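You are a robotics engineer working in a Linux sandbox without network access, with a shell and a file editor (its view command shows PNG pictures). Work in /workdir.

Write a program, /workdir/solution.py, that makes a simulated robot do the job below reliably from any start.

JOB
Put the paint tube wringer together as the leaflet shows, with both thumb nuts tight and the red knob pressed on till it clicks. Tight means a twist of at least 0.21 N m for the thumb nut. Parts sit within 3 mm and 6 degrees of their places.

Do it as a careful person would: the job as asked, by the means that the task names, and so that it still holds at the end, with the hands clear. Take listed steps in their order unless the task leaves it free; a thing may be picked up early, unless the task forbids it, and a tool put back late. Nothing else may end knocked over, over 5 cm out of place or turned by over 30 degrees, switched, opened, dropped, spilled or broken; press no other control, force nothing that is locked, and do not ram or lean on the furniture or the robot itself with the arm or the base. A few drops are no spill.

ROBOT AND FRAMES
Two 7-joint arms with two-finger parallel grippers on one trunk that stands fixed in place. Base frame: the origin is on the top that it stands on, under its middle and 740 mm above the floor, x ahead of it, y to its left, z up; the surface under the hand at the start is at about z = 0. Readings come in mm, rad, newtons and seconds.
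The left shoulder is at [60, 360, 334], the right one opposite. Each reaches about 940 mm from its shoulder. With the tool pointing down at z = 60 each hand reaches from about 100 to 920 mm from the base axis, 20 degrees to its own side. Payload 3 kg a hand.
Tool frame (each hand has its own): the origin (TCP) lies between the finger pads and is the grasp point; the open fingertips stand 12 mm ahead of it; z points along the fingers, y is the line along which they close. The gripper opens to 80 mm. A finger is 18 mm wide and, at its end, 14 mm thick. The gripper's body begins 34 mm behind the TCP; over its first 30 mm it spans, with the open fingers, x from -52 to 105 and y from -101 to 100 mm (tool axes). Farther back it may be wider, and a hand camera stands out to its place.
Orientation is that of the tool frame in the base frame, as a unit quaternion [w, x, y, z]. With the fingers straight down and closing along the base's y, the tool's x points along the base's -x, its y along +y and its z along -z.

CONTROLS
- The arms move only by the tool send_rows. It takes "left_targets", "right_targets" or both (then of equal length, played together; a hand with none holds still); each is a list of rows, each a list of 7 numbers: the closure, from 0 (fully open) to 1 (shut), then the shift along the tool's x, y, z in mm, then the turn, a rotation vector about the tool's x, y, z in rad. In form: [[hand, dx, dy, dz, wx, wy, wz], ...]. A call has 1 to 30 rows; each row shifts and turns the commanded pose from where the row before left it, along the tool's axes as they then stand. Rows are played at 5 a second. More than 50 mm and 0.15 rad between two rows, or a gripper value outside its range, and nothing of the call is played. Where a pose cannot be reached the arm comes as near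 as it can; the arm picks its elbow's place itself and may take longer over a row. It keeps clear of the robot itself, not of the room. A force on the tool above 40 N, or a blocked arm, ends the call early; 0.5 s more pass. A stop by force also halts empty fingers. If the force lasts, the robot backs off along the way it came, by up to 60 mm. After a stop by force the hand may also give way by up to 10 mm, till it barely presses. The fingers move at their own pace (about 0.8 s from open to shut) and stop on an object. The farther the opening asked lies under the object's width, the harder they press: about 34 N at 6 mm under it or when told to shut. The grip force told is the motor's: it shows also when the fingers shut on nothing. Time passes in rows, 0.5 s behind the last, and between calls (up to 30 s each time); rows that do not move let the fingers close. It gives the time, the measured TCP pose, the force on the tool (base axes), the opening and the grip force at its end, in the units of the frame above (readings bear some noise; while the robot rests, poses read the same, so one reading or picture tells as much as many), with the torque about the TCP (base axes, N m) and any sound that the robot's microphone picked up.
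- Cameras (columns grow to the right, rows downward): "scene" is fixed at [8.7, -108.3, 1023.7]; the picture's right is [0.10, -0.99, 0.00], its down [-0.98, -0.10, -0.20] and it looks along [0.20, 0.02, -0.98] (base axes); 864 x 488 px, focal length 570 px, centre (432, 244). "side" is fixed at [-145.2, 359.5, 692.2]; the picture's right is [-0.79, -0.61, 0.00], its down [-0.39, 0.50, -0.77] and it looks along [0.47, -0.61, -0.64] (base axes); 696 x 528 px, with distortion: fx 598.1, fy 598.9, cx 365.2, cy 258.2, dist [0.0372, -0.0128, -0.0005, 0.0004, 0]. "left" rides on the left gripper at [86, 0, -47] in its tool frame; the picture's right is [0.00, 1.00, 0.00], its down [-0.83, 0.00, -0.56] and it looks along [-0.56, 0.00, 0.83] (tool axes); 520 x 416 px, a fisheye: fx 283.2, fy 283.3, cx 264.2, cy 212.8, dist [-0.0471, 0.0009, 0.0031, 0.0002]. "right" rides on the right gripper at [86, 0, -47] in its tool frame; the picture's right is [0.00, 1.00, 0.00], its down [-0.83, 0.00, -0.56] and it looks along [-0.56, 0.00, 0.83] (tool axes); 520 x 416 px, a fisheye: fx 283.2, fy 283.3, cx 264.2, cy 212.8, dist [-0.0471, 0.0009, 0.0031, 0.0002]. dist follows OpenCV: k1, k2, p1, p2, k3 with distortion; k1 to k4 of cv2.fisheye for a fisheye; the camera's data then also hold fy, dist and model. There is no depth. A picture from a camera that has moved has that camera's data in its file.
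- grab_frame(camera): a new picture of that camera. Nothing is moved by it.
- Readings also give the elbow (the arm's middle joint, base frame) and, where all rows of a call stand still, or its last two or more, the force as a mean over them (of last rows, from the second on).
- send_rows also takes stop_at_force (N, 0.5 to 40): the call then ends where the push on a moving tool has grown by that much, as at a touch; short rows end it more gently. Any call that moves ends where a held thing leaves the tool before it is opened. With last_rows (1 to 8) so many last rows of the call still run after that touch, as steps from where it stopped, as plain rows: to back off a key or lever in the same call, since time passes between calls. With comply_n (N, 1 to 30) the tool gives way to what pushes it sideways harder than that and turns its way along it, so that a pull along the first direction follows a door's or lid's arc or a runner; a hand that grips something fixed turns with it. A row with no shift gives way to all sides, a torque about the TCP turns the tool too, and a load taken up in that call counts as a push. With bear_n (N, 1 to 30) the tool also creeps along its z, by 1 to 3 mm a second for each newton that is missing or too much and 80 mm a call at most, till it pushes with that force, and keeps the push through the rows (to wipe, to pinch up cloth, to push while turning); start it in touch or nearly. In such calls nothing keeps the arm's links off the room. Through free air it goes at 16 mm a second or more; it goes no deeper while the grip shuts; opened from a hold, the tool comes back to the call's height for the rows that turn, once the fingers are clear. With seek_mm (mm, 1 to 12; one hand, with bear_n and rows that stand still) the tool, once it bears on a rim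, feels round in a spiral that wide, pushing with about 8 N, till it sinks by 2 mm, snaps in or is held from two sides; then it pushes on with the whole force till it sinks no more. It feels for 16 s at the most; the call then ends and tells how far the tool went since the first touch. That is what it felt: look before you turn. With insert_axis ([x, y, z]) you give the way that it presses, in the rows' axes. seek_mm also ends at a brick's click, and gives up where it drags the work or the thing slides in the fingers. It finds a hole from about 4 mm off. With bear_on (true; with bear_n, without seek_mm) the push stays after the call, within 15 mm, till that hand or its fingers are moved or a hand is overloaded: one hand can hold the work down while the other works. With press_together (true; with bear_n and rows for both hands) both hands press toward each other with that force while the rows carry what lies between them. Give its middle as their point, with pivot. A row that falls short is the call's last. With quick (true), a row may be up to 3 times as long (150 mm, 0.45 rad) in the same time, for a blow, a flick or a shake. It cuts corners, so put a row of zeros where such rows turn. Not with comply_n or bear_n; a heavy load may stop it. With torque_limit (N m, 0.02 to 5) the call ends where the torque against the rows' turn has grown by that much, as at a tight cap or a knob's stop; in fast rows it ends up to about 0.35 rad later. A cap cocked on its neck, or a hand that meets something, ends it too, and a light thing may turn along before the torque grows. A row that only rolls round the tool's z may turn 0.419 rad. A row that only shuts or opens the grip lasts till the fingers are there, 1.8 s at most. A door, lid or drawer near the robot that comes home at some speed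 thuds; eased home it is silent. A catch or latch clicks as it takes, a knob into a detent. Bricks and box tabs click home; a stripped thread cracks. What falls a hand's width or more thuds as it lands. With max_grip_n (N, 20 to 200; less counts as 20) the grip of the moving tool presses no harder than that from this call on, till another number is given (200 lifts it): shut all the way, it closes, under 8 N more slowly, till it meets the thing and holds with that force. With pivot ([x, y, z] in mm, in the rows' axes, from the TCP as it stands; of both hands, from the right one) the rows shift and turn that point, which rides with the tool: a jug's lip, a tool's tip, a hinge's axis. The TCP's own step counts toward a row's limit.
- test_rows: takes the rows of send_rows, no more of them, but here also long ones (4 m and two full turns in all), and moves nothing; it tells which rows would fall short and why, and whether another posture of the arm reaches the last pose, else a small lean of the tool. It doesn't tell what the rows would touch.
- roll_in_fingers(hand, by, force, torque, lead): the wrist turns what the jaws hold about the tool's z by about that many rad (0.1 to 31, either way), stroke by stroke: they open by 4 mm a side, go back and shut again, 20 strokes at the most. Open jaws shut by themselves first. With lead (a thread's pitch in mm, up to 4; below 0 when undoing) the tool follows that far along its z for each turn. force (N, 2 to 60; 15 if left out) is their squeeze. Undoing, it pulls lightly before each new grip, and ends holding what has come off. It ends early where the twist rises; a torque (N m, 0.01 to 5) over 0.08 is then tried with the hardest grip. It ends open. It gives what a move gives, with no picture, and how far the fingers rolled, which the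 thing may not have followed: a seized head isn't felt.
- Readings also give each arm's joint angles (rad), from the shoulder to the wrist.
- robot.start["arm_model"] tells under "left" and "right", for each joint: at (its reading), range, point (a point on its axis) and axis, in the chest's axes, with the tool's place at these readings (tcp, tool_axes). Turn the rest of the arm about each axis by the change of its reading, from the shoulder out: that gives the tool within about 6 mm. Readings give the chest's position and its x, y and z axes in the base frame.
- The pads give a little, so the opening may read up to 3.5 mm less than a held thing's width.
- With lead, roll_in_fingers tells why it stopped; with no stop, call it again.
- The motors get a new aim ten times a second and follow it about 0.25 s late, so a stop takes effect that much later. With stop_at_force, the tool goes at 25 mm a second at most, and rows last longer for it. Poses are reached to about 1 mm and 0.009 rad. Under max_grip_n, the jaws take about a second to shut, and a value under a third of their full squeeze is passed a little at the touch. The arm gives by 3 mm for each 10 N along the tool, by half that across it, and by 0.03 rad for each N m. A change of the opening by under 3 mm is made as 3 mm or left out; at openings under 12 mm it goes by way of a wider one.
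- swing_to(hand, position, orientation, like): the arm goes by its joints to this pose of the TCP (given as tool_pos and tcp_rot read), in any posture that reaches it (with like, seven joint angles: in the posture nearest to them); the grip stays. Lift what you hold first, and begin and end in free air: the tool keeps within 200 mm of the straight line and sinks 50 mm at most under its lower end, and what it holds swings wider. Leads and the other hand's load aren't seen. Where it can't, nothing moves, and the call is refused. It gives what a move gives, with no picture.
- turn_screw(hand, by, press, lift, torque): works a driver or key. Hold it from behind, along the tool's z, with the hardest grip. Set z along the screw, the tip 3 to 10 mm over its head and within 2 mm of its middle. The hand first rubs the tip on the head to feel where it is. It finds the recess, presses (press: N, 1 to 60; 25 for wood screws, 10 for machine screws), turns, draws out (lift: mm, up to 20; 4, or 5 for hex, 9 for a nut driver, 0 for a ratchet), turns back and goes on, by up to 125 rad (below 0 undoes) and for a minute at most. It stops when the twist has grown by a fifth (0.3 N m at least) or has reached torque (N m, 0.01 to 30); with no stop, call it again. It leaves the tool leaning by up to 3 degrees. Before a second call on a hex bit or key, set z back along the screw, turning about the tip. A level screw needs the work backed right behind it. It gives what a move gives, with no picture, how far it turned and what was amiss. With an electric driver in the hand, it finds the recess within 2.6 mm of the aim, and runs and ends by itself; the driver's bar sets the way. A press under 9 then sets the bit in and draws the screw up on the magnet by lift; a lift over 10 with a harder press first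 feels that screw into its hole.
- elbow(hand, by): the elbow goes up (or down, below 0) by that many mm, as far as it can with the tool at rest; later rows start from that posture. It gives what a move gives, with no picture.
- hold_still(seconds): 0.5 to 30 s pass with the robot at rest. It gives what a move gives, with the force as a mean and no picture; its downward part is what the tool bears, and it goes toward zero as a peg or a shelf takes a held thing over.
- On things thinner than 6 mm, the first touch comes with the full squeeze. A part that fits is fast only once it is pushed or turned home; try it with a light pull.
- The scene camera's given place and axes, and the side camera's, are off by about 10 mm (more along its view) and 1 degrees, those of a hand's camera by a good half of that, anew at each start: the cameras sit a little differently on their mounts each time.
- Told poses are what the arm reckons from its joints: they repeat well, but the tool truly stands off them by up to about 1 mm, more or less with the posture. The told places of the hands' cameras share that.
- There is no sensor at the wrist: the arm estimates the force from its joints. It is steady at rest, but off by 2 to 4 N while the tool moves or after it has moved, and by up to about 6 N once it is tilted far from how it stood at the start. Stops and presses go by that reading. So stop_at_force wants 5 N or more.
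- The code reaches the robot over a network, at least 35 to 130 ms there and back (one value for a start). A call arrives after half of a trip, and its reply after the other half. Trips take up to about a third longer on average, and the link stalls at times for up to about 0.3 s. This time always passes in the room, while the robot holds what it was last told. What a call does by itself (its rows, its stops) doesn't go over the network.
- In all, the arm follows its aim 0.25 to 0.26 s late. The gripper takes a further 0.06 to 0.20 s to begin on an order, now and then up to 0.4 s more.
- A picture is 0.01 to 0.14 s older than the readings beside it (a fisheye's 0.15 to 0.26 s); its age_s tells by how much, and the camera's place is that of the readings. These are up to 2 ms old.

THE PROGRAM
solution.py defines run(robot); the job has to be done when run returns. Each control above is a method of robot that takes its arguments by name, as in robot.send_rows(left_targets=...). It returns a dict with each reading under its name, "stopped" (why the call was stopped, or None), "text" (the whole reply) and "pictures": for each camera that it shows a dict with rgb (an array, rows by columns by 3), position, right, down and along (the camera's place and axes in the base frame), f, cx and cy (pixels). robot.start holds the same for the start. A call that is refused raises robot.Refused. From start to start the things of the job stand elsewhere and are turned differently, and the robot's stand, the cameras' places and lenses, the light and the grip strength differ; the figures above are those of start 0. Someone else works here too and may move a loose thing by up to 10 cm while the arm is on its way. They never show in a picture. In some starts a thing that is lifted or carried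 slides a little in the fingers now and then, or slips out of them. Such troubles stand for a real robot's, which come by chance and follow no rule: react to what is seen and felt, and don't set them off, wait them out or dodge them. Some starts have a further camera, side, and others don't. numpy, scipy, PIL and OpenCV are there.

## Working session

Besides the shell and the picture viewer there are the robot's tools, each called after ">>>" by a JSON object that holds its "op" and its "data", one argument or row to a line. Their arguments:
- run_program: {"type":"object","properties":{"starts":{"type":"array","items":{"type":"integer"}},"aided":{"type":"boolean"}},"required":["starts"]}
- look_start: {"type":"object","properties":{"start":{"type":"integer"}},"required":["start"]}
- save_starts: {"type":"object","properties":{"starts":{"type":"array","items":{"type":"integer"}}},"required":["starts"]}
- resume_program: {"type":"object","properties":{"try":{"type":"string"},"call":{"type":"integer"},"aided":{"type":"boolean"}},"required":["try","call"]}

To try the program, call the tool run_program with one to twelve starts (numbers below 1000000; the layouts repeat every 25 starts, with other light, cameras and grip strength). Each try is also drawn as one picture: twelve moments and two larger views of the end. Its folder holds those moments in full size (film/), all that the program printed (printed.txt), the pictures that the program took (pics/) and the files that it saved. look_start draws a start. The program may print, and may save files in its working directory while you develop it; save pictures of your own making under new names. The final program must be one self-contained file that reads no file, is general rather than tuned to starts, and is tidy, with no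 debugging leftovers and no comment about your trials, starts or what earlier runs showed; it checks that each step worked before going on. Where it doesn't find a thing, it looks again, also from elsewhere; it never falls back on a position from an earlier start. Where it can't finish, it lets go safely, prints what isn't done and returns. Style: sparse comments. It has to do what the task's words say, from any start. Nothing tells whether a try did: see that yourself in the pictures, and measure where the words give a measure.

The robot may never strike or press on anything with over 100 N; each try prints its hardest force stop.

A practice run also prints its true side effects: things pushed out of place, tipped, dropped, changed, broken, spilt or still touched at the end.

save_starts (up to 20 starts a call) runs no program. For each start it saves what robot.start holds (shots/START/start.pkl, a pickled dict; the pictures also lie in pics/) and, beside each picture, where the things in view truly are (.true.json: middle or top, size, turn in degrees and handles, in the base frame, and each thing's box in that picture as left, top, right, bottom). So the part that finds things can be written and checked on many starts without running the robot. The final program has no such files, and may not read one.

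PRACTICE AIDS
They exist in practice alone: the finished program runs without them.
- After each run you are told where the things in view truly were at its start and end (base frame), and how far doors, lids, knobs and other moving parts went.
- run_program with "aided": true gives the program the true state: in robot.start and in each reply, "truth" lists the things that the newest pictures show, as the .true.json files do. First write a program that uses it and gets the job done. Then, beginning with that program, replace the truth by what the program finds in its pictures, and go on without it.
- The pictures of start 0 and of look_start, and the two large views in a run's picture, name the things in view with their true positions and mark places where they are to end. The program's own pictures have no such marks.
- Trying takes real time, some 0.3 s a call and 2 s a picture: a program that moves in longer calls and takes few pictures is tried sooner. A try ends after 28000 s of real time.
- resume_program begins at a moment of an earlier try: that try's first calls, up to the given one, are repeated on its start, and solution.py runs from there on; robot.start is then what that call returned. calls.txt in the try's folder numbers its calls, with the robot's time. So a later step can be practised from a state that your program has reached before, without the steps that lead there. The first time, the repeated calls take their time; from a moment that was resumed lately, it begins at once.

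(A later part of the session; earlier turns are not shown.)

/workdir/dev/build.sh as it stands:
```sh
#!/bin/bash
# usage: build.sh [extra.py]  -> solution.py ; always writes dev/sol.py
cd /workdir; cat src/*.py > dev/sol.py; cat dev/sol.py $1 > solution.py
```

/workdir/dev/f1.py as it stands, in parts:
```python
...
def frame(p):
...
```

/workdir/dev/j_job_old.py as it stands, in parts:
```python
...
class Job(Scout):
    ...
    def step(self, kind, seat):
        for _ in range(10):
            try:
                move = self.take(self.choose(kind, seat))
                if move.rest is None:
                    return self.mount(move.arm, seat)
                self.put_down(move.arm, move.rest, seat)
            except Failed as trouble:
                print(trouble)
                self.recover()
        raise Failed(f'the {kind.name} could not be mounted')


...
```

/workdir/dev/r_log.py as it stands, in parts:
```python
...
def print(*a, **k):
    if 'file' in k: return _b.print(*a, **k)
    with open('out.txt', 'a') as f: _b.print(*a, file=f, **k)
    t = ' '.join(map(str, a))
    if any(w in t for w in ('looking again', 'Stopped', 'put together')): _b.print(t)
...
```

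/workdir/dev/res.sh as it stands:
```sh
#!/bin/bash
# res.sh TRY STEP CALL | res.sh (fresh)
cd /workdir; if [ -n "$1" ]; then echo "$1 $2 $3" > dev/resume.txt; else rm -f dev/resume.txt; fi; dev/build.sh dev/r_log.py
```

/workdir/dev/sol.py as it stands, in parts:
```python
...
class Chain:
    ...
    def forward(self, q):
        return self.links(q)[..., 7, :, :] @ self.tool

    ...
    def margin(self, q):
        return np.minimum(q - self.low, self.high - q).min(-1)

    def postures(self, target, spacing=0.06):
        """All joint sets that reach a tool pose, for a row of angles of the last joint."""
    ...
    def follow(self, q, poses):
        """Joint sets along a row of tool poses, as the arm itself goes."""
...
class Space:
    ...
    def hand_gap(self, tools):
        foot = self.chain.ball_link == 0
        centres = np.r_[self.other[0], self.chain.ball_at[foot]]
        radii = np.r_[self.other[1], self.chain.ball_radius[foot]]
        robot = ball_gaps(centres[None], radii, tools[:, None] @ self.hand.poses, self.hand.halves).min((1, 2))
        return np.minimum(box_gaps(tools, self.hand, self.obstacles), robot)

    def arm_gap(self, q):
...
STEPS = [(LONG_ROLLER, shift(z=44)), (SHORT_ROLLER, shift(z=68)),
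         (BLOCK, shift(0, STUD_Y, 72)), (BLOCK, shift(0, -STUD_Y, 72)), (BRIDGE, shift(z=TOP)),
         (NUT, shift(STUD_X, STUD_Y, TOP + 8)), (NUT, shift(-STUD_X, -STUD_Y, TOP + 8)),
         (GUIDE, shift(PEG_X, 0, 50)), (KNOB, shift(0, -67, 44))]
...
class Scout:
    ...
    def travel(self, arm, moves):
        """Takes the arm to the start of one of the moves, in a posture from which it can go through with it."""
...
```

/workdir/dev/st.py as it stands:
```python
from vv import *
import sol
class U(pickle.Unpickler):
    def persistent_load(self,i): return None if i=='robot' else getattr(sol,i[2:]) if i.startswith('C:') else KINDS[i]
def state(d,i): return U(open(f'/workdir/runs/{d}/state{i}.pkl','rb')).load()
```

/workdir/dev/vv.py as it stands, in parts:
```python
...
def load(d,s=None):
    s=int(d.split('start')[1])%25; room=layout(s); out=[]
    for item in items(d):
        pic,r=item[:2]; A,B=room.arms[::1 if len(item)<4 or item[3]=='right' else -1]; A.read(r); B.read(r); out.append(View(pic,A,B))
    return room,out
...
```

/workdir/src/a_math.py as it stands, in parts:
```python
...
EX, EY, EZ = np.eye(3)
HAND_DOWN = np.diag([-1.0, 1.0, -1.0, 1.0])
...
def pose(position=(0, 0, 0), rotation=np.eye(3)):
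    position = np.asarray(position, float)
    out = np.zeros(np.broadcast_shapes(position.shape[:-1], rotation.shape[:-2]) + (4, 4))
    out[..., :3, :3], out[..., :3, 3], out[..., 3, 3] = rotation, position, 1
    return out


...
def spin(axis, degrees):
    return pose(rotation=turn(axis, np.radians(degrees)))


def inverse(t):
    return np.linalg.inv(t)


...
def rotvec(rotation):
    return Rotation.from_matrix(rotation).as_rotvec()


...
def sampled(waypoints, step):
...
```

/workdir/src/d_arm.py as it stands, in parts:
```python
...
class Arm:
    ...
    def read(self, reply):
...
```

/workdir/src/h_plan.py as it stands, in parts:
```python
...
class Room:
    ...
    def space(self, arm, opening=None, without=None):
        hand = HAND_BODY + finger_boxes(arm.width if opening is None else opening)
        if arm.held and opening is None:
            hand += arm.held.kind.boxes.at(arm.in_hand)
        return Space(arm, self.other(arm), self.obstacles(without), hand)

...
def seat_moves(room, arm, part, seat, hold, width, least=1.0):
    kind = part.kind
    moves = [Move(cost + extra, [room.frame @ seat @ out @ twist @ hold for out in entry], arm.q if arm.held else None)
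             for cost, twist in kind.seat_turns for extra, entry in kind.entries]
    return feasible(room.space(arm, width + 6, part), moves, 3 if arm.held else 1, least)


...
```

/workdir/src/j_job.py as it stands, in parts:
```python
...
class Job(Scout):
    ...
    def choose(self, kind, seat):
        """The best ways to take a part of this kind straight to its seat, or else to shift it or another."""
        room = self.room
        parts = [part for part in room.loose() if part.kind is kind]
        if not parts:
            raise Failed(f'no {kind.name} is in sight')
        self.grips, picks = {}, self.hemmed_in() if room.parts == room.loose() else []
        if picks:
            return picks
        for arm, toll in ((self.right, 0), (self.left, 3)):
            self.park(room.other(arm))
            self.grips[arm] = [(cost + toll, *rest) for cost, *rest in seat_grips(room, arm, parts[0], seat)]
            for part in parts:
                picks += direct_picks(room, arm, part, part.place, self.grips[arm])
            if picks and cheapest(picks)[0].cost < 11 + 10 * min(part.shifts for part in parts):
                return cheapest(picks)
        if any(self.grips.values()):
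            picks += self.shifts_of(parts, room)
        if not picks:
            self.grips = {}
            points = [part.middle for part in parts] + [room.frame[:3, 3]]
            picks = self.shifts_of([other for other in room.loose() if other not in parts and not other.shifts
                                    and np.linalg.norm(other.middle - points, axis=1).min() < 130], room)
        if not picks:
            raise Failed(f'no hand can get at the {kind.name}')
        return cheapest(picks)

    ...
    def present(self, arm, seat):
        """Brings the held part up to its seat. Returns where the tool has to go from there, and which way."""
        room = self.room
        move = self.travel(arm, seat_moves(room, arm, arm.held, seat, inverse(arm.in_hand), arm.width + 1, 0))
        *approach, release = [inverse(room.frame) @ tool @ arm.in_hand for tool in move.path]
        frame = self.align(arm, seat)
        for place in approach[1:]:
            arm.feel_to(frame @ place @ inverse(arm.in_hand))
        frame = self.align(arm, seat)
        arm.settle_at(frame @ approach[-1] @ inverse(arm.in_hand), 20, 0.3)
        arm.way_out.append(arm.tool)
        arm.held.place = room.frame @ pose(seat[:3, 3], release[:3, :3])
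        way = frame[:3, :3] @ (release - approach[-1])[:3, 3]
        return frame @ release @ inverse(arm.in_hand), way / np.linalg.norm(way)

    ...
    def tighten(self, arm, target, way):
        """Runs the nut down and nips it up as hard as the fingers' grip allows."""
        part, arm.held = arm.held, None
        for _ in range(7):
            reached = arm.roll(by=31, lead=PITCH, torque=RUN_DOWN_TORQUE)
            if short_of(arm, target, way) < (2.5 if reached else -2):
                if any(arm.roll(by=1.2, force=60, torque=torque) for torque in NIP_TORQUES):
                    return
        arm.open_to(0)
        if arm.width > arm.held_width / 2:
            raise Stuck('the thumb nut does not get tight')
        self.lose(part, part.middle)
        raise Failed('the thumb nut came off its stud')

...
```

```bash
cd /workdir/dev; cat vv.py | head -30; cat > p12.py <<'E'
from st import *
job=state('029_start12',7); room=job.room; arm=job.right
L=[]
with open('/workdir/runs/029_start12/views.pkl','rb') as f:
    try:
        while 1: L.append(pickle.load(f))
    except EOFError: pass
kind,seat=STEPS[7]
part=[p for p in room.parts if p.kind is kind][0]
for i in (74,81,82):
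  st=L[i][4]
  if st['held'] is None: continue
  ih=st['in_hand']; arm.held=part; arm.in_hand=ih; arm.read(L[i][1])
  hold=inverse(ih); print(i,hold[:3,3].round(1),np.degrees(rotvec(hold[:3,:3]@(spin(EZ,180)@HAND_DOWN)[:3,:3].T)).round(1),arm.width)
  sp=room.space(arm,arm.width+7,part); ch=arm.chain
  for extra,e in kind.entries:
    path=[room.frame@seat@o@hold for o in e]
    P=sampled(path,14); q=ch.postures(path[0]); n0=len(q); q=q[ch.margin(q)>.02]; n1=len(q)
    q=q[sp.arm_gap(q)>0] if n1 else q
    print('  hand',sp.hand_gap(P).min().round(1),n0,n1,len(q),end=' ')
    if len(q):
        tr=ch.follow(q,P); err=np.abs(ch.forward(tr)-P).max((1,2,3)); stride=np.abs(np.diff(tr,axis=1)).max((1,2)); gg=np.min([sp.arm_gap(tr[:,i]) for i in range(len(P))],0)
        print(err.round(2),stride.round(2),gg.round(),ch.margin(tr).min(1).round(2))
    else: print()
E
python p12.py
```

```text
from lay import *
import cam
def items(d):
    out=[]
    with open(f'/workdir/runs/{d}/views.pkl','rb') as f:
        while True:
            try: x=pickle.load(f)
            except EOFError: return out
            out+=x if isinstance(x,list) else [x]
def load(d,s=None):
    s=int(d.split('start')[1])%25; room=layout(s); out=[]
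    for item in items(d):
        pic,r=item[:2]; A,B=room.arms[::1 if len(item)<4 or item[3]=='right' else -1]; A.read(r); B.read(r); out.append(View(pic,A,B))
    return room,out
KINDS={k.name:k for k in KN.values()}
def scene(d,i,its=None):
    """room, arm and view as logged at look i"""
    pic,r,truth,side,st=(its or items(d))[i]; room=layout(int(d.split('start')[1])%25)
    A,B=room.arms[::1 if side=='right' else -1]; A.read(r); B.read(r); A.lens=st['lens']
    for k in ('frame','leaflet','cradle','chock','span'): setattr(room,k,st[k])
    room.parts=[]
    for n,p,m in st['parts']: room.parts.append(Part(KINDS[n],p)); room.parts[-1].mounted=m
    A.held=None if st['held'] is None else room.parts[st['held']]; A.in_hand=st['in_hand']
    room.truth=[from_truth(t) for t in (truth or []) if t['name'] in KN]
    return room,A,View(pic,A,B)
def overlay(v,things,size=600,box=None,gam=.6,blockers=Boxes()):
    pts=[]
    for shape,place in things:
        idx=shape.facing(carry(inverse(place),v.camera[:3,3])); P=carry(place,shape.points[idx]); pts.append(v.project(P[v.sees(P,blockers)]))
    uv=np.concatenate(pts) if pts else np.zeros((0,2))
74 [-20.2  -0.6  19. ] [ 0.1 -8.3  0. ] 55.2
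  hand 8.6 12 6 6 [0.58 0.44 0.32 5.02 4.95 5.21] [0.25 0.2  0.16 1.17 1.09 0.98] [ 12.  14.  16. -22. -18. -12.] [0. 0. 0. 0. 0. 0.]
  hand 8.6 16 8 8 [0.73 0.54 0.42 0.29 5.03 4.93 5.18 5.37] [0.29 0.24 0.19 0.17 1.17 1.1  1.   0.89] [ 12.  13.  16.  18. -22. -19. -13.  -6.] [0. 0. 0. 0. 0. 0. 0. 0.]
  hand 8.6 17 10 10 [0.97 0.76 0.54 0.41 0.28 5.05 4.92 5.16 5.39 5.53] [0.36 0.3  0.24 0.18 0.16 1.18 1.12 1.01 0.88 0.77] [ 21.  21.  21.  21.  22. -23. -20. -13.  -5.   3.] [0. 0. 0. 0. 0. 0. 0. 0. 0. 0.]
81 [-19.6   0.6  18.7] [-0.2 -8.2 -0.3] 55.2
  hand 8.0 14 8 8 [0.09 0.03 0.02 0.03 4.91 2.83 2.92 3.45] [0.23 0.16 0.17 0.19 0.84 1.05 1.14 1.22] [  8.  10.  12.  12.   6.  -7. -10. -14.] [0.02 0.03 0.03 0.03 0.   0.   0.   0.  ]
  hand 8.0 16 10 10 [0.14 0.07 0.08 0.09 0.09 4.78 2.87 2.87 3.24 4.4 ] [0.28 0.2  0.23 0.25 0.28 0.85 1.04 1.13 1.22 1.22] [  8.  10.  12.  14.   9.   5.  -6. -10. -14. -13.] [0.02 0.03 0.04 0.04 0.03 0.   0.   0.   0.   0.  ]
  hand 8.0 18 12 12 [0.28 0.16 0.07 0.07 0.07 0.07 6.59 3.29 2.81 3.37 5.01 7.54] [0.37 0.29 0.21 0.22 0.24 0.26 0.71 1.   1.12 1.22 1.21 1.17] [ 17.  17.  18.  16.  14.   8.  17.  -4. -10. -14. -13.  -9.] [0.02 0.03 0.04 0.04 0.05 0.03 0.   0.   0.   0.   0.01 0.01]
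82 [-20.    0.1  18.7] [-0.1 -8.4  0.6] 55.2
  hand 8.3 13 6 6 [ 0.39  0.23  0.11 40.86 40.39 40.45] [0.26 0.2  0.15 0.86 0.84 0.83] [12. 13. 15. 16. 18. 17.] [0. 0. 0. 0. 0. 0.]
  hand 8.3 16 8 8 [ 0.52  0.35  0.2   0.09 40.87 40.39 40.36 41.  ] [0.3  0.25 0.19 0.18 0.86 0.84 0.83 0.82] [11. 13. 15. 17. 15. 20. 20. 19.] [0. 0. 0. 0. 0. 0. 0. 0.]
  hand 8.3 17 10 10 [ 0.75  0.55  0.37  0.2   0.09 41.01 40.43 40.37 41.23 42.91] [0.36 0.31 0.25 0.19 0.17 0.87 0.84 0.83 0.82 0.82] [21. 21. 21. 21. 21. 12. 27. 26. 26. 26.] [0. 0. 0. 0. 0. 0. 0. 0. 0. 0.]
```

```bash
cd /workdir; grep -n "step 5" -A32 runs/029_start12/out.txt | cut -c1-200; grep -h "roll:" runs/029_start1/out.txt runs/028_start0/out.txt | cut -c1-200
```

```text
68:[step 5 call 398 cpu 129] #58 thumb nut right direct 7.5 at 638.7
69-  above: 0.81 [-1.3  -0.1  -0.02 -0.   -0.    0.  ]
70-#59   down: 0.81 [ 0.08 -0.23  0.96 -0.   -0.   -0.  ]
71-#60   in hand: 0.56/0.57 [-0.4 -0.2  0.5] [-0.  -0.5  0. ]  frame: 0.63 [-0.9 -0.9  0.7]
72-#61   in hand: 0.57/0.57 [-0.6 -0.2  0.7] [ 0.1 -0.6  0. ]  frame: 0.69 [-1.1 -1.1  0.2]
73-  touch: [-0.3 -0.2 10.6] [-0.8  0.   0.6]
74-  seek: [-0.1  0.2  6.3] stopped in row 10 (right hand): it sank and bears again, or is held from two sides; the commanded pose is now the measured one
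75-  roll: {'by': 31, 'lead': 1.0, 'torque': 0.25} 119.0 8.762 None
76-  roll: {'by': 31, 'lead': 1.0, 'torque': 0.25} 118.1 9.442 None
77-  roll: {'by': 31, 'lead': 1.0, 'torque': 0.25} 118.2 15.359 None
78-  roll: {'by': 31, 'lead': 1.0, 'torque': 0.25} 117.1 7.732 None
79-  roll: {'by': 31, 'lead': 1.0, 'torque': 0.25} 116.6 0.279 the twist at the wrist rose to the torque asked for
80-  roll: {'by': 31, 'lead': 1.0, 'torque': 0.25} 114.0 6.144 the twist at the wrist rose to the torque asked for
81-  roll: {'by': 1.2, 'force': 60, 'torque': 0.42} 114.2 0.14 the twist at the wrist rose to the torque asked for
82-#62   seated: 0.68 1 [-0.3 -0.6  0.8] 0.5
83-[step 6 call 446 cpu 132] #63 thumb nut right direct 7.9 at 1063.0
84-  above: 0.89 [ 0.77  0.1  -0.02 -0.   -0.    0.  ]
85-#64   down: 0.66 [-0.74 -0.16  0.09 -0.    0.01 -0.  ]
86-#65   in hand: 0.66/0.67 [-0.9 -1.1 -0.5] [ 0.1 -0.8 -0. ]  frame: 0.66 [-0.1  0.1  1.2]
87-#66   in hand: 0.68/0.68 [-1.4 -1.  -0.3] [ 0.4 -1.5  0. ]  frame: 0.66 [-0.   0.1  1.4]
88-  touch: [-0.3  0.1  4.8] [-1.2 -0.9  4. ]
89-  roll: {'by': 31, 'lead': 1.0, 'torque': 0.25} 118.1 16.406 None
90-  roll: {'by': 31, 'lead': 1.0, 'torque': 0.25} 115.5 15.708 None
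91-  roll: {'by': 31, 'lead': 1.0, 'torque': 0.25} 114.9 5.445 the twist at the wrist rose to the torque asked for
92-  roll: {'by': 1.2, 'force': 60, 'torque': 0.42} 115.5 1.204 None
93-  roll: {'by': 1.2, 'force': 60, 'torque': 0.33} 115.7 0.017 the twist at the wrist rose to the torque asked for
94-#67   seated: 0.82 1 [-0.3 -0.2  0.4] 0.2
95-[step 7 call 489 cpu 134] #68 tube guide right shift 13.0 at 1305.0
96-  above: 0.89 [ 0.29 -0.77  0.14  0.   -0.   -0.  ]
97-#69   down: 0.68 [-0.42  0.33  0.58  0.   -0.    0.  ]
98-#70   in hand: 0.80/0.80 [-0.  -0.7  0.7] [-0.2 -0.1 -0.2]  put down [ 1.1  1.2 -0.2] [ 375. -523.    0.]
99-#71   lies: 0.92 [ 0.84 -1.51  0.11 -0.   -0.    0.  ]
100-#72 tube guide right direct 10.6 at 1345.8
  roll: {'by': 31, 'lead': 1.0, 'torque': 0.25} 118.9 6.074 the arm has no room for the strokes
  roll: {'by': 31, 'lead': 1.0, 'torque': 0.25} 116.7 5.376 None
  roll: {'by': 31, 'lead': 1.0, 'torque': 0.25} 114.5 12.217 None
  roll: {'by': 31, 'lead': 1.0, 'torque': 0.25} 111.8 12.217 None
  roll: {'by': 1.2, 'force': 60, 'torque': 0.42} 111.3 1.204 None
  roll: {'by': 1.2, 'force': 60, 'torque': 0.33} 111.3 1.204 None
  roll: {'by': 1.2, 'force': 60, 'torque': 0.27} 111.4 1.204 None
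  roll: {'by': 31, 'lead': 1.0, 'torque': 0.25} 111.2 0.035 the twist at the wrist rose to the torque asked for
  roll: {'by': 1.2, 'force': 60, 'torque': 0.42} 111.0 0.017 the twist at the wrist rose to the torque asked for
  roll: {'by': 31, 'lead': 1.0, 'torque': 0.25} 118.8 17.802 None
  roll: {'by': 31, 'lead': 1.0, 'torque': 0.25} 116.8 15.708 None
  roll: {'by': 31, 'lead': 1.0, 'torque': 0.25} 116.3 4.538 the twist at the wrist rose to the torque asked for
  roll: {'by': 1.2, 'force': 60, 'torque': 0.42} 115.9 0.017 the twist at the wrist rose to the torque asked for
  roll: {'by': 31, 'lead': 1.0, 'torque': 0.25} 117.3 15.882 None
  roll: {'by': 31, 'lead': 1.0, 'torque': 0.25} 115.3 15.708 None
  roll: {'by': 31, 'lead': 1.0, 'torque': 0.25} 114.1 6.458 the twist at the wrist rose to the torque asked for
  roll: {'by': 1.2, 'force': 60, 'torque': 0.42} 114.1 0.017 the twist at the wrist rose to the torque asked for
  roll: {'by': 31, 'lead': 1.0, 'torque': 0.25} 116.8 8.866 None
  roll: {'by': 31, 'lead': 1.0, 'torque': 0.25} 114.9 15.359 None
  roll: {'by': 31, 'lead': 1.0, 'torque': 0.25} 112.8 13.526 the twist at the wrist rose to the torque asked for
  roll: {'by': 1.2, 'force': 60, 'torque': 0.42} 112.9 1.204 None
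  roll: {'by': 1.2, 'force': 60, 'torque': 0.33} 112.8 0.192 the twist at the wrist rose to the torque asked for
```

```bash
cd /workdir; ls runs/029_start12; grep -n "roll_in" -A1 runs/029_start12/log.txt | cut -c1-700 | sed -n 10,22p
```

```text
calls.txt
film
film.png
log.txt
out.txt
pics
printed.txt
solution.py
state0.pkl
state1.pkl
state2.pkl
state3.pkl
state4.pkl
state5.pkl
state6.pkl
state7.pkl
state8.pkl
views.pkl
881-    clock: 946.5 | right_tool_pos: [325.6, -305.4, 116.6] | right_tcp_rot: [0.0, 1.0, -0.011, 0.018] | right_wrist_force: [2.5, 1.0, 0.3] | right_mean force: [2.45, 0.83, 0.44] | right_moment: [-0.17, 0.15, 0.07] | right_gripper_width: 43.5 | right_finger_force: 0.0 | right_joint angles: [1.045, 0.157, -0.929, 2.615, -2.84, -0.412, -0.129] | right_elbow: [166.2, -308.1, 638.2] | fingers rolled: 0.279 | strokes: 2 | stopped: the twist at the wrist rose to the torque asked for
882:441 roll_in_fingers {'hand': 'right', 'by': 31, 'lead': 1.0, 'torque': 0.25} 
883-    clock: 1019.9 | right_tool_pos: [326.4, -304.6, 114.0] | right_tcp_rot: [0.019, -0.229, 0.973, 0.003] | right_wrist_force: [-0.1, -2.3, -0.4] | right_mean force: [-0.28, -2.29, -0.42] | right_moment: [0.09, -0.1, -0.05] | right_gripper_width: 42.6 | right_finger_force: 0.0 | right_joint angles: [1.429, 0.408, -1.468, 2.714, -2.218, -0.538, 1.817] | right_elbow: [160.0, -240.1, 621.1] | fingers rolled: 6.144 | strokes: 10 | stopped: the twist at the wrist rose to the torque asked for
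884:442 roll_in_fingers {'hand': 'right', 'by': 1.2, 'force': 60, 'torque': 0.42} 
885-    clock: 1040.9 | right_tool_pos: [326.1, -304.2, 114.2] | right_tcp_rot: [0.012, -0.648, 0.761, 0.002] | right_wrist_force: [-0.6, -0.7, 0.4] | right_mean force: [-0.26, -0.72, 0.46] | right_moment: [-0.02, -0.12, -0.03] | right_gripper_width: 42.3 | right_finger_force: 0.0 | right_joint angles: [1.271, 0.281, -1.26, 2.649, -2.48, -0.478, 1.154] | right_elbow: [168.1, -276.1, 630.8] | fingers rolled: 0.14 | strokes: 2 | stopped: the twist at the wrist rose to the torque asked for
--
962:481 roll_in_fingers {'hand': 'right', 'by': 31, 'lead': 1.0, 'torque': 0.25} 
963-    clock: 1154.3 | right_tool_pos: [293.7, -395.1, 118.1] | right_tcp_rot: [0.001, 0.732, -0.681, 0.012] | right_wrist_force: [0.5, -1.1, 0.5] | right_mean force: [-0.23, -0.83, 0.27] | right_moment: [-0.18, 0.08, -0.11] | right_gripper_width: 43.2 | right_finger_force: 0.0 | right_joint angles: [-1.286, 0.091, 1.243, 2.712, 2.873, -0.398, 1.7] | right_elbow: [150.1, -390.9, 646.0] | fingers rolled: 16.406 | strokes: 6
964:482 roll_in_fingers {'hand': 'right', 'by': 31, 'lead': 1.0, 'torque': 0.25} 
965-    clock: 1216.7 | right_tool_pos: [292.3, -394.9, 115.5] | right_tcp_rot: [0.005, 0.73, -0.684, 0.009] | right_wrist_force: [-0.2, -2.4, 0.8] | right_mean force: [-0.29, -2.38, 0.67] | right_moment: [0.09, 0.1, 0.09] | right_gripper_width: 42.3 | right_finger_force: 0.0 | right_joint angles: [-1.197, 0.098, 1.162, 2.714, 2.852, -0.396, 1.738] | right_elbow: [154.0, -391.0, 645.0] | fingers rolled: 15.708 | strokes: 6
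966:483 roll_in_fingers {'hand': 'right', 'by': 31, 'lead': 1.0, 'torque': 0.25} 
967-    clock: 1252.4 | right_tool_pos: [292.9, -395.2, 114.9] | right_tcp_rot: [0.015, 0.999, -0.034, 0.006] | right_wrist_force: [0.7, -0.5, 0.5] | right_mean force: [0.62, -0.69, 0.66] | right_moment: [-0.04, -0.01, -0.05] | right_gripper_width: 42.3 | right_finger_force: 0.0 | right_joint angles: [-1.309, 0.126, 1.318, 2.728, 2.742, -0.398, 0.447] | right_elbow: [152.9, -396.8, 645.1] | fingers rolled: 5.445 | strokes: 4 | stopped: the twist at the wrist rose to the torque asked for
968:484 roll_in_fingers {'hand': 'right', 'by': 1.2, 'force': 60, 'torque': 0.42} 
```

```bash
cd /workdir; python - <<'E'
p='src/j_job.py'; s=open(p).read()
s=s.replace('''        room = self.room
        move = self.travel(arm, seat_moves(room, arm, arm.held, seat, inverse(arm.in_hand), arm.width + 1, 0))
''','''        room, hold = self.room, inverse(arm.in_hand)
        choices = (seat_moves(room, arm, arm.held, seat, spin(hold[:3, 1], tilt) @ hold, arm.width + 1, 0)
                   for tilt in (0, 1.5, -1.5, 3, -3))
        move = self.travel(arm, next(filter(None, choices), []))
''')
s=s.replace("arm.held.place = room.frame @ pose(seat[:3, 3], release[:3, :3])","arm.held.place = room.frame @ seat")
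s=s.replace("for _ in range(7):\n            reached","for _ in range(10):\n            reached")
open(p,'w').write(s)
E
dev/res.sh
```

```text
(no output)
```

>>> {"op": "run_program", "data": {
  "starts": [11,7,9,10],
  "aided": true
}}

```text
start 11: the program ran to its end; ended at 1340 s after 396 calls; force stops 0; side effects: none; picture: runs/030_start11/film.png
truly, at the start (base frame, mm): long axle roller middle [223.0, -188.0, 24.0], turned 10.0 degrees; short axle roller middle [166.0, -188.0, 24.0], turned 10.0 degrees; brass pressure block middle [378.0, -438.0, 9.0], turned -65.0 degrees; brass pressure block middle [211.0, -495.0, 9.0], turned -59.0 degrees; bridge plate middle [305.0, -631.0, 4.0], turned -116.0 degrees; tube guide middle [183.0, -394.0, 8.0], turned 99.0 degrees; thumb nut middle [147.0, -616.0, 8.0], turned -133.0 degrees; thumb nut middle [147.0, -779.0, 8.0], turned 88.0 degrees; red hand knob middle [382.0, -251.0, 29.0], turned 75.0 degrees; wringer leaflet middle [577.0, -311.0, 133.0], turned -77.0 degrees; wheel chock middle [385.0, -239.0, 12.0], turned -105.0 degrees
truly, at the end (base frame, mm): long axle roller middle [310.0, -409.0, 44.0], turned 0.0 degrees; short axle roller middle [310.0, -400.0, 67.0], turned -180.0 degrees; brass pressure block middle [310.0, -445.0, 81.0], turned -89.0 degrees; bridge plate middle [310.0, -400.0, 95.0], turned -89.0 degrees; tube guide middle [176.0, -308.0, 8.0], turned 98.0 degrees; thumb nut middle [327.0, -355.0, 106.0], turned -123.0 degrees; thumb nut middle [293.0, -445.0, 106.0], turned -70.0 degrees; red hand knob middle [382.0, -251.0, 29.0], turned 75.0 degrees
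the tube guide is not where it was; looking again
Stopped, since the thumb nut does not get tight. Not done: thumb nut, tube guide, red knob

start 7: the program ran to its end; ended at 1589 s after 755 calls; force stops 0; side effects: none; picture: runs/030_start7/film.png
truly, at the start (base frame, mm): long axle roller middle [180.0, 63.0, 24.0], turned 29.0 degrees; short axle roller middle [127.0, 44.0, 24.0], turned 29.0 degrees; brass pressure block middle [354.0, -60.0, 9.0], turned 73.0 degrees; brass pressure block middle [221.0, -207.0, 9.0], turned 10.0 degrees; bridge plate middle [342.0, -291.0, 4.0], turned -105.0 degrees; tube guide middle [215.0, -265.0, 8.0], turned 9.0 degrees; thumb nut middle [42.0, -243.0, 8.0], turned -106.0 degrees; thumb nut middle [291.0, -545.0, 8.0], turned -30.0 degrees; red hand knob middle [281.0, -29.0, 29.0], turned 99.0 degrees; wringer leaflet middle [541.0, -69.0, 133.0], turned -98.0 degrees; wheel chock middle [279.0, -17.0, 12.0], turned -81.0 degrees
truly, at the end (base frame, mm): long axle roller middle [310.0, -159.0, 44.0], turned 1.0 degrees; short axle roller middle [310.0, -149.0, 68.0], turned -180.0 degrees; brass pressure block middle [310.0, -105.0, 81.0], turned 90.0 degrees; brass pressure block middle [310.0, -195.0, 81.0], turned -90.0 degrees; bridge plate middle [310.0, -151.0, 95.0], turned -90.0 degrees; tube guide middle [268.0, -150.0, 58.0], turned 90.0 degrees; thumb nut middle [293.0, -195.0, 106.0], turned -162.0 degrees; thumb nut middle [327.0, -105.0, 106.0], turned 8.0 degrees; red hand knob middle [311.0, -216.0, 44.0], turned 1.0 degrees; pink mold half middle [306.0, 608.0, 13.0], turned -87.0 degrees; wooden wedge middle [255.0, 528.0, 8.0], turned -87.0 degrees; blue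 mold half middle [216.0, 608.0, 10.0], turned -87.0 degrees; pressure plate middle [399.0, 555.0, 5.0], turned -92.0 degrees; wooden wedge middle [255.0, 484.0, 8.0], turned -94.0 degrees
the thumb nut may not lie as it was put down; looking again
the tube guide is not between the fingers; looking again
the tube guide is not between the fingers; looking again
the red knob may not lie as it was put down; looking again
The wringer is put together.

start 9: the program ran to its end; ended at 837 s after 512 calls; force stops 0; side effects: none; picture: runs/030_start9/film.png
truly, at the start (base frame, mm): long axle roller middle [196.0, -128.0, 24.0], turned 22.0 degrees; short axle roller middle [141.0, -141.0, 24.0], turned 22.0 degrees; brass pressure block middle [174.0, -261.0, 9.0], turned -116.0 degrees; brass pressure block middle [387.0, -635.0, 9.0], turned 130.0 degrees; bridge plate middle [335.0, -523.0, 4.0], turned -115.0 degrees; tube guide middle [301.0, -713.0, 8.0], turned 63.0 degrees; thumb nut middle [254.0, -520.0, 8.0], turned -11.0 degrees; thumb nut middle [213.0, -395.0, 8.0], turned 62.0 degrees; red hand knob middle [406.0, -157.0, 29.0], turned 76.0 degrees; wringer leaflet middle [574.0, -347.0, 133.0], turned -87.0 degrees; wheel chock middle [409.0, -145.0, 12.0], turned -104.0 degrees
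truly, at the end (base frame, mm): long axle roller middle [310.0, -359.0, 44.0], turned 0.0 degrees; short axle roller middle [310.0, -349.0, 67.0], turned 0.0 degrees; brass pressure block middle [310.0, -305.0, 81.0], turned -91.0 degrees; brass pressure block middle [503.0, -634.0, 9.0], turned -139.0 degrees; bridge plate middle [335.0, -523.0, 4.0], turned -115.0 degrees; tube guide middle [301.0, -713.0, 8.0], turned 63.0 degrees; thumb nut middle [254.0, -520.0, 8.0], turned -11.0 degrees; thumb nut middle [227.0, -623.0, 8.0], turned -1.0 degrees; red hand knob middle [406.0, -157.0, 29.0], turned 76.0 degrees; mold board middle [310.0, 580.0, 45.0], turned -90.0 degrees; pink mold half middle [306.0, 408.0, 13.0], turned -87.0 degrees
the right arm was stopped: stopped (right hand): the held thing left the tool; the commanded pose is now the measured one; looking again
the brass block slipped out of the fingers; looking again
no hand can get at the brass block; looking again
no hand can get at the brass block; looking again
no hand can get at the brass block; looking again
no hand can get at the brass block; looking again
no hand can get at the brass block; looking again
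no hand can get at the brass block; looking again
no hand can get at the brass block; looking again
no hand can get at the brass block; looking again
Stopped, since too many recoveries (dev). Not done: brass block, bridge plate, thumb nut, thumb nut, tube guide, red knob

start 10: the program ran to its end; ended at 1387 s after 524 calls; force stops 0; side effects: none; picture: runs/030_start10/film.png
truly, at the start (base frame, mm): long axle roller middle [184.0, -133.0, 24.0], turned -35.0 degrees; short axle roller middle [144.0, -93.0, 24.0], turned -35.0 degrees; brass pressure block middle [418.0, -176.0, 9.0], turned -140.0 degrees; brass pressure block middle [328.0, -341.0, 9.0], turned -156.0 degrees; bridge plate middle [281.0, -483.0, 4.0], turned -73.0 degrees; tube guide middle [321.0, -618.0, 8.0], turned 12.0 degrees; thumb nut middle [233.0, -338.0, 8.0], turned 89.0 degrees; thumb nut middle [192.0, -397.0, 8.0], turned -138.0 degrees; red hand knob middle [376.0, -26.0, 29.0], turned 109.0 degrees; wringer leaflet middle [597.0, -260.0, 133.0], turned -96.0 degrees; wheel chock middle [371.0, -14.0, 12.0], turned -71.0 degrees
truly, at the end (base frame, mm): long axle roller middle [310.0, -260.0, 44.0], turned -180.0 degrees; short axle roller middle [310.0, -250.0, 68.0], turned -180.0 degrees; brass pressure block middle [310.0, -205.0, 81.0], turned 90.0 degrees; brass pressure block middle [310.0, -295.0, 81.0], turned -90.0 degrees; bridge plate middle [310.0, -249.0, 95.0], turned 90.0 degrees; tube guide middle [321.0, -618.0, 8.0], turned 12.0 degrees; thumb nut middle [293.0, -295.0, 106.0], turned 143.0 degrees; thumb nut middle [327.0, -205.0, 106.0], turned -23.0 degrees; red hand knob middle [376.0, -26.0, 29.0], turned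 109.0 degrees; pink mold half middle [306.0, 508.0, 13.0], turned -87.0 degrees; mold board middle [310.0, 680.0, 45.0], turned -90.0 degrees; pressure plate middle [399.0, 455.0, 5.0], turned -92.0 degrees; wooden wedge middle [255.0, 428.0, 8.0], turned -87.0 degrees
the brass block is not between the fingers; looking again
the bridge plate slipped out of the fingers; looking again
the bridge plate slipped out of the fingers; looking again
Stopped, since the thumb nut does not get tight. Not done: thumb nut, tube guide, red knob
```

```bash
cd /workdir; grep -n "step 5" -A60 runs/030_start11/out.txt | cut -c1-200;  grep -n "step 5" -A60 runs/030_start10/out.txt | cut -c1-200
```

```text
62:[step 5 call 295 cpu 116] #43 thumb nut right direct 7.2 at 490.7
63-  above: 0.89 [-1.63 -0.03 -0.    0.   -0.    0.  ]
64-#44   down: 0.78 [-0.27 -0.06  0.89  0.    0.01 -0.  ]
65-#45   in hand: 0.75/0.76 [-0.5  0.1  0.2] [-0.1 -0.5 -0. ]  frame: 0.80 [ 0.9 -0.3  0.9]
66-#46   in hand: 0.77/0.76 [-0.7 -0.   0.2] [-0.1 -0.  -0. ]  frame: 0.81 [ 0.7 -0.3  1. ]
67-  touch: [-0.1 -0.3  6. ] [1.  0.6 1.6]
68-  roll: {'by': 31, 'lead': 1.0, 'torque': 0.25} 118.0 9.198 None
69-  roll: {'by': 31, 'lead': 1.0, 'torque': 0.25} 114.6 9.425 None
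70-  roll: {'by': 31, 'lead': 1.0, 'torque': 0.25} 112.9 15.359 None
71-  roll: {'by': 31, 'lead': 1.0, 'torque': 0.25} 111.8 3.648 the twist at the wrist rose to the torque asked for
72-  roll: {'by': 1.2, 'force': 60, 'torque': 0.42} 111.9 0.628 the twist at the wrist rose to the torque asked for
73-#47   seated: 0.85 1 [ 0.7 -0.9  0. ] 0.6
74-[step 6 call 338 cpu 118] #48 thumb nut right direct 7.3 at 779.2
75-  above: 0.83 [ 1.1  0.5  0.  -0.  -0.  -0. ]
76-#49   down: 0.83 [-0.15  0.61  0.48 -0.    0.   -0.  ]
77-#50   in hand: 0.75/0.76 [-0.4  0.4 -0.3] [-0.2 -0.   0. ]  frame: 0.77 [0.5 0.1 1. ]
78-#51   in hand: 0.77/0.77 [-0.6  0.4 -0. ] [-0.4  0.1  0. ]  frame: 0.89 [-0.   0.1  0.3]
79-  touch: [ 1.2 -0.6  6.6] [0.5 1.  3.4]
80-  roll: {'by': 31, 'lead': 1.0, 'torque': 0.25} 118.0 20.071 None
81-  roll: {'by': 31, 'lead': 1.0, 'torque': 0.25} 116.7 15.708 None
82-  roll: {'by': 31, 'lead': 1.0, 'torque': 0.25} 118.5 12.584 the twist at the wrist rose to the torque asked for
83-  roll: {'by': 31, 'lead': 1.0, 'torque': 0.25} 118.3 1.047 the twist at the wrist rose to the torque asked for
84-  roll: {'by': 31, 'lead': 1.0, 'torque': 0.25} 121.6 16.93 None
85-  roll: {'by': 31, 'lead': 1.0, 'torque': 0.25} 121.3 3.211 the twist at the wrist rose to the torque asked for
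86-  roll: {'by': 31, 'lead': 1.0, 'torque': 0.25} 121.7 6.196 the twist at the wrist rose to the torque asked for
87-  roll: {'by': 31, 'lead': 1.0, 'torque': 0.25} 123.0 15.202 None
88-  roll: {'by': 31, 'lead': 1.0, 'torque': 0.25} 123.1 0.035 the twist at the wrist rose to the torque asked for
89-  roll: {'by': 31, 'lead': 1.0, 'torque': 0.25} 122.8 1.536 the twist at the wrist rose to the torque asked for
90-Stopped, since the thumb nut does not get tight. Not done: thumb nut, tube guide, red knob
70:[step 5 call 364 cpu 179] #56 thumb nut right shift 15.0 at 636.5
71-  above: 0.67 [ 0.47 -0.15  0.    0.   -0.    0.  ]
72-#57   down: 0.64 [ 1.72  0.02  0.95 -0.   -0.01 -0.  ]
73-#58   in hand: 0.74/0.76 [-0.7 -0.5 -0.2] [-0.2 -1.2  0.1]  put down [-0.1  0.1  0.7] [ 350. -446.    0.]
74-#59   lies: 0.76 [-0.57 -0.    0.03  0.   -0.    0.  ]
75-#60 thumb nut right direct 5.8 at 679.6
76-  above: 0.70 [-0.19 -0.52  0.01  0.    0.   -0.  ]
77-#61   down: 0.65 [-0.25  0.31  1.47  0.    0.   -0.  ]
78-#62   in hand: 0.76/0.76 [-0.3  0.1  0.4] [-0.4  0.2  0. ]  frame: 0.70 [-0.5 -0.2  0.3]
79-#63   in hand: 0.70/0.70 [-0.6  0.   0.4] [-0.5  0.3  0. ]  frame: 0.68 [-0.2  0.2  0.8]
80-  touch: [-0.1 -0.1 10.4] [-0.5  0.3 -0.2]
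81-  seek: [-0.1 -0.8  6.4] stopped in row 10 (right hand): it sank and bears again, or is held from two sides; the commanded pose is now the measured one
82-  roll: {'by': 31, 'lead': 1.0, 'torque': 0.25} 118.1 16.406 None
83-  roll: {'by': 31, 'lead': 1.0, 'torque': 0.25} 116.1 15.708 None
84-  roll: {'by': 31, 'lead': 1.0, 'torque': 0.25} 115.6 5.428 the twist at the wrist rose to the torque asked for
85-  roll: {'by': 1.2, 'force': 60, 'torque': 0.42} 115.5 0.017 the twist at the wrist rose to the torque asked for
86-#64   seated: 0.80 1 [-0.4 -0.5  0.1] 0.4
87-[step 6 call 434 cpu 196] #65 thumb nut right shift 17.1 at 916.6
88-  above: 0.71 [ 0.11 -0.56 -0.   -0.   -0.    0.  ]
89-#66   down: 0.61 [ 0.14  0.14  0.75 -0.   -0.    0.  ]
90-#67   in hand: 0.82/0.82 [-0.1 -0.6  0.2] [-0.1  0.2  0. ]  put down [0.1 0.5 0.6] [ 300. -521.    0.]
91-#68   lies: 0.82 [ 0.23 -0.28  0.03 -0.   -0.    0.  ]
92-#69 thumb nut right direct 7.6 at 964.0
93-  above: 0.87 [ 1.26  0.5  -0.    0.    0.   -0.  ]
94-#70   down: 0.71 [-0.25  0.02  0.84  0.    0.   -0.  ]
95-#71   in hand: 0.68/0.70 [-0.2  0.5 -0.1] [0.2 0.5 0. ]  frame: 0.69 [-0.1  0.1  0.8]
96-#72   in hand: 0.72/0.72 [-0.4  0.4  0.3] [0.3 0.4 0. ]  frame: 0.73 [ 0.  -0.   0.8]
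97-  touch: [ 0.1 -0.1 10.3] [-0.1  0.7  0.7]
98-  seek: [-0.3  0.6  5.8] stopped in row 10 (right hand): it sank and bears again, or is held from two sides; the commanded pose is now the measured one
99-  roll: {'by': 31, 'lead': 1.0, 'torque': 0.25} 118.5 16.755 None
100-  roll: {'by': 31, 'lead': 1.0, 'torque': 0.25} 118.2 15.882 None
101-  roll: {'by': 31, 'lead': 1.0, 'torque': 0.25} 118.6 5.428 the twist at the wrist rose to the torque asked for
102-  roll: {'by': 31, 'lead': 1.0, 'torque': 0.25} 121.9 12.165 None
103-  roll: {'by': 31, 'lead': 1.0, 'torque': 0.25} 122.3 0.541 the twist at the wrist rose to the torque asked for
104-  roll: {'by': 31, 'lead': 1.0, 'torque': 0.25} 122.0 0.017 the twist at the wrist rose to the torque asked for
105-  roll: {'by': 31, 'lead': 1.0, 'torque': 0.25} 121.6 3.526 the twist at the wrist rose to the torque asked for
106-  roll: {'by': 31, 'lead': 1.0, 'torque': 0.25} 120.6 3.142 the twist at the wrist rose to the torque asked for
107-  roll: {'by': 31, 'lead': 1.0, 'torque': 0.25} 120.5 0.367 the twist at the wrist rose to the torque asked for
108-  roll: {'by': 31, 'lead': 1.0, 'torque': 0.25} 120.5 0.017 the twist at the wrist rose to the torque asked for
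109-Stopped, since the thumb nut does not get tight. Not done: thumb nut, tube guide, red knob
```

```bash
cd /workdir; for r in 030_start11 030_start10; do grep "roll_in" -A1 runs/$r/log.txt | grep clock | sed -e 's/right_//g' -e 's/| mean force[^|]*//' -e 's/| finger_force[^|]*//' -e 's/| elbow[^|]*//' -e 's/the twist at the wrist rose to the//' | cut -c1-420 | tail -11; echo; done
```

```text
    clock: 761.5 | tool_pos: [327.0, -355.5, 111.9] | tcp_rot: [-0.002, 0.823, 0.568, 0.003] | wrist_force: [0.5, 2.4, 0.7] | moment: [-0.24, 0.0, 0.0] | gripper_width: 42.5 | joint angles: [-1.124, 0.339, 1.333, 2.667, 2.417, -0.497, -0.354] | fingers rolled: 0.628 | strokes: 2 | stopped:  torque asked for
    clock: 875.9 | tool_pos: [292.6, -445.0, 118.0] | tcp_rot: [-0.001, -0.034, 0.999, 0.0] | wrist_force: [1.4, 1.4, -0.6] | moment: [-0.04, 0.03, -0.02] | gripper_width: 42.5 | joint angles: [0.981, 0.436, -1.571, 2.761, -2.248, -0.571, 1.672] | fingers rolled: 20.071 | strokes: 7
    clock: 936.6 | tool_pos: [293.2, -445.0, 116.7] | tcp_rot: [0.003, -0.033, 0.999, 0.001] | wrist_force: [0.9, 1.7, 0.6] | moment: [-0.01, 0.06, -0.07] | gripper_width: 42.5 | joint angles: [0.977, 0.447, -1.58, 2.773, -2.208, -0.574, 1.627] | fingers rolled: 15.708 | strokes: 6
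    clock: 1009.1 | tool_pos: [291.6, -443.6, 118.5] | tcp_rot: [0.0, 0.918, -0.396, 0.003] | wrist_force: [1.5, 0.4, 0.9] | moment: [-0.03, 0.22, 0.03] | gripper_width: 42.5 | joint angles: [0.887, 0.211, -1.388, 2.7, -2.642, -0.447, -0.14] | fingers rolled: 12.584 | strokes: 8 | stopped:  torque asked for
    clock: 1031.8 | tool_pos: [293.2, -444.4, 118.3] | tcp_rot: [0.001, -0.579, 0.816, 0.001] | wrist_force: [2.2, 0.4, 0.9] | moment: [0.05, 0.23, -0.1] | gripper_width: 42.5 | joint angles: [0.972, 0.394, -1.555, 2.751, -2.304, -0.546, 0.569] | fingers rolled: 1.047 | strokes: 4 | stopped:  torque asked for
    clock: 1097.9 | tool_pos: [293.1, -444.1, 121.6] | tcp_rot: [0.007, -0.007, 1.0, -0.003] | wrist_force: [1.1, 1.5, 0.2] | moment: [-0.02, 0.27, 0.06] | gripper_width: 42.5 | joint angles: [1.03, 0.438, -1.627, 2.775, -2.232, -0.571, 1.707] | fingers rolled: 16.93 | strokes: 6
    clock: 1131.5 | tool_pos: [293.4, -445.2, 121.3] | tcp_rot: [0.002, 1.0, -0.015, 0.004] | wrist_force: [0.5, 1.7, 0.8] | moment: [-0.17, -0.08, 0.02] | gripper_width: 42.5 | joint angles: [0.709, 0.122, -1.147, 2.669, -2.868, -0.428, -0.656] | fingers rolled: 3.211 | strokes: 4 | stopped:  torque asked for
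    clock: 1201.2 | tool_pos: [292.0, -444.6, 121.7] | tcp_rot: [0.006, 0.974, -0.229, 0.006] | wrist_force: [1.4, 0.9, 1.1] | moment: [-0.1, 0.05, 0.04] | gripper_width: 42.8 | joint angles: [0.92, 0.18, -1.391, 2.69, -2.735, -0.436, -0.377] | fingers rolled: 6.196 | strokes: 9 | stopped:  torque asked for
    clock: 1267.1 | tool_pos: [292.4, -445.1, 123.0] | tcp_rot: [0.006, -0.023, 1.0, -0.006] | wrist_force: [1.9, 2.7, 1.6] | moment: [-0.2, 0.21, 0.0] | gripper_width: 42.1 | joint angles: [1.051, 0.442, -1.646, 2.777, -2.243, -0.572, 1.689] | fingers rolled: 15.202 | strokes: 8
    clock: 1287.5 | tool_pos: [292.0, -445.2, 123.1] | tcp_rot: [0.009, 1.0, 0.016, 0.007] | wrist_force: [1.5, 1.4, 1.2] | moment: [-0.1, 0.1, -0.09] | gripper_width: 42.1 | joint angles: [0.878, 0.124, -1.309, 2.681, -2.871, -0.422, -0.705] | fingers rolled: 0.035 | strokes: 2 | stopped:  torque asked for
    clock: 1318.6 | tool_pos: [292.9, -445.1, 122.8] | tcp_rot: [-0.005, -0.705, 0.709, -0.009] | wrist_force: [1.9, 1.3, 0.9] | moment: [0.04, 0.16, -0.08] | gripper_width: 42.1 | joint angles: [1.056, 0.447, -1.637, 2.77, -2.257, -0.571, 0.195] | fingers rolled: 1.536 | strokes: 5 | stopped:  torque asked for

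    clock: 883.0 | tool_pos: [327.9, -204.9, 115.5] | tcp_rot: [-0.012, 0.321, 0.947, -0.003] | wrist_force: [-0.1, 1.2, -0.3] | moment: [-0.1, 0.03, -0.02] | gripper_width: 42.2 | joint angles: [2.485, 0.78, -1.655, 2.885, 1.237, 0.857, 0.353] | fingers rolled: 0.017 | strokes: 2 | stopped:  torque asked for
    clock: 1063.0 | tool_pos: [292.8, -294.2, 118.5] | tcp_rot: [0.004, -0.374, 0.927, 0.003] | wrist_force: [1.2, 0.2, -0.4] | moment: [0.01, 0.07, -0.05] | gripper_width: 42.2 | joint angles: [1.641, 0.436, -1.625, 2.794, -2.215, -0.569, 1.545] | fingers rolled: 16.755 | strokes: 6
    clock: 1124.3 | tool_pos: [292.9, -295.5, 118.2] | tcp_rot: [0.01, -0.291, 0.957, -0.001] | wrist_force: [1.0, -0.1, 0.5] | moment: [0.19, 0.11, -0.12] | gripper_width: 42.2 | joint angles: [1.665, 0.459, -1.655, 2.813, -2.173, -0.571, 1.676] | fingers rolled: 15.882 | strokes: 6
    clock: 1159.0 | tool_pos: [293.3, -295.2, 118.6] | tcp_rot: [-0.005, 0.935, -0.354, 0.006] | wrist_force: [1.6, 0.3, 0.4] | moment: [0.02, 0.09, -0.04] | gripper_width: 42.2 | joint angles: [1.604, 0.236, -1.517, 2.733, -2.56, -0.447, 0.281] | fingers rolled: 5.428 | strokes: 4 | stopped:  torque asked for
    clock: 1229.6 | tool_pos: [293.6, -295.5, 121.9] | tcp_rot: [-0.005, 0.985, -0.175, 0.003] | wrist_force: [0.7, 0.5, -0.1] | moment: [-0.02, 0.03, -0.07] | gripper_width: 42.0 | joint angles: [1.606, 0.223, -1.513, 2.721, -2.597, -0.457, -0.052] | fingers rolled: 12.165 | strokes: 8
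    clock: 1243.8 | tool_pos: [293.7, -295.3, 122.3] | tcp_rot: [-0.004, 1.0, 0.03, -0.001] | wrist_force: [0.4, 1.3, 0.5] | moment: [-0.13, -0.02, -0.08] | gripper_width: 42.5 | joint angles: [1.531, 0.178, -1.407, 2.7, -2.707, -0.45, -0.328] | fingers rolled: 0.541 | strokes: 2 | stopped:  torque asked for
    clock: 1255.9 | tool_pos: [293.7, -295.3, 122.0] | tcp_rot: [-0.003, 1.0, 0.025, -0.001] | wrist_force: [0.4, 1.6, 0.2] | moment: [-0.14, 0.04, 0.06] | gripper_width: 42.5 | joint angles: [1.531, 0.183, -1.405, 2.7, -2.704, -0.45, -0.319] | fingers rolled: 0.017 | strokes: 2 | stopped:  torque asked for
    clock: 1299.4 | tool_pos: [293.4, -295.3, 121.6] | tcp_rot: [-0.002, 0.976, -0.217, -0.002] | wrist_force: [0.1, 0.7, 0.3] | moment: [-0.14, 0.08, -0.02] | gripper_width: 43.0 | joint angles: [1.583, 0.244, -1.494, 2.717, -2.571, -0.475, 0.009] | fingers rolled: 3.526 | strokes: 7 | stopped:  torque asked for
    clock: 1347.0 | tool_pos: [293.2, -295.1, 120.6] | tcp_rot: [0.0, 0.96, -0.279, -0.004] | wrist_force: [1.6, 0.9, 0.3] | moment: [0.05, 0.26, -0.04] | gripper_width: 42.5 | joint angles: [1.609, 0.321, -1.552, 2.74, -2.431, -0.51, -0.023] | fingers rolled: 3.142 | strokes: 7 | stopped:  torque asked for
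    clock: 1359.9 | tool_pos: [292.9, -294.6, 120.5] | tcp_rot: [0.0, 0.897, -0.443, -0.005] | wrist_force: [0.4, 0.3, 0.7] | moment: [0.0, 0.08, -0.09] | gripper_width: 43.0 | joint angles: [1.628, 0.414, -1.599, 2.768, -2.286, -0.565, 0.169] | fingers rolled: 0.367 | strokes: 2 | stopped:  torque asked for
    clock: 1372.0 | tool_pos: [293.1, -294.9, 120.5] | tcp_rot: [-0.002, 0.892, -0.452, -0.005] | wrist_force: [0.7, 0.2, 0.1] | moment: [0.09, 0.2, -0.09] | gripper_width: 42.0 | joint angles: [1.625, 0.417, -1.604, 2.773, -2.271, -0.569, 0.168] | fingers rolled: 0.017 | strokes: 2 | stopped:  torque asked for
```

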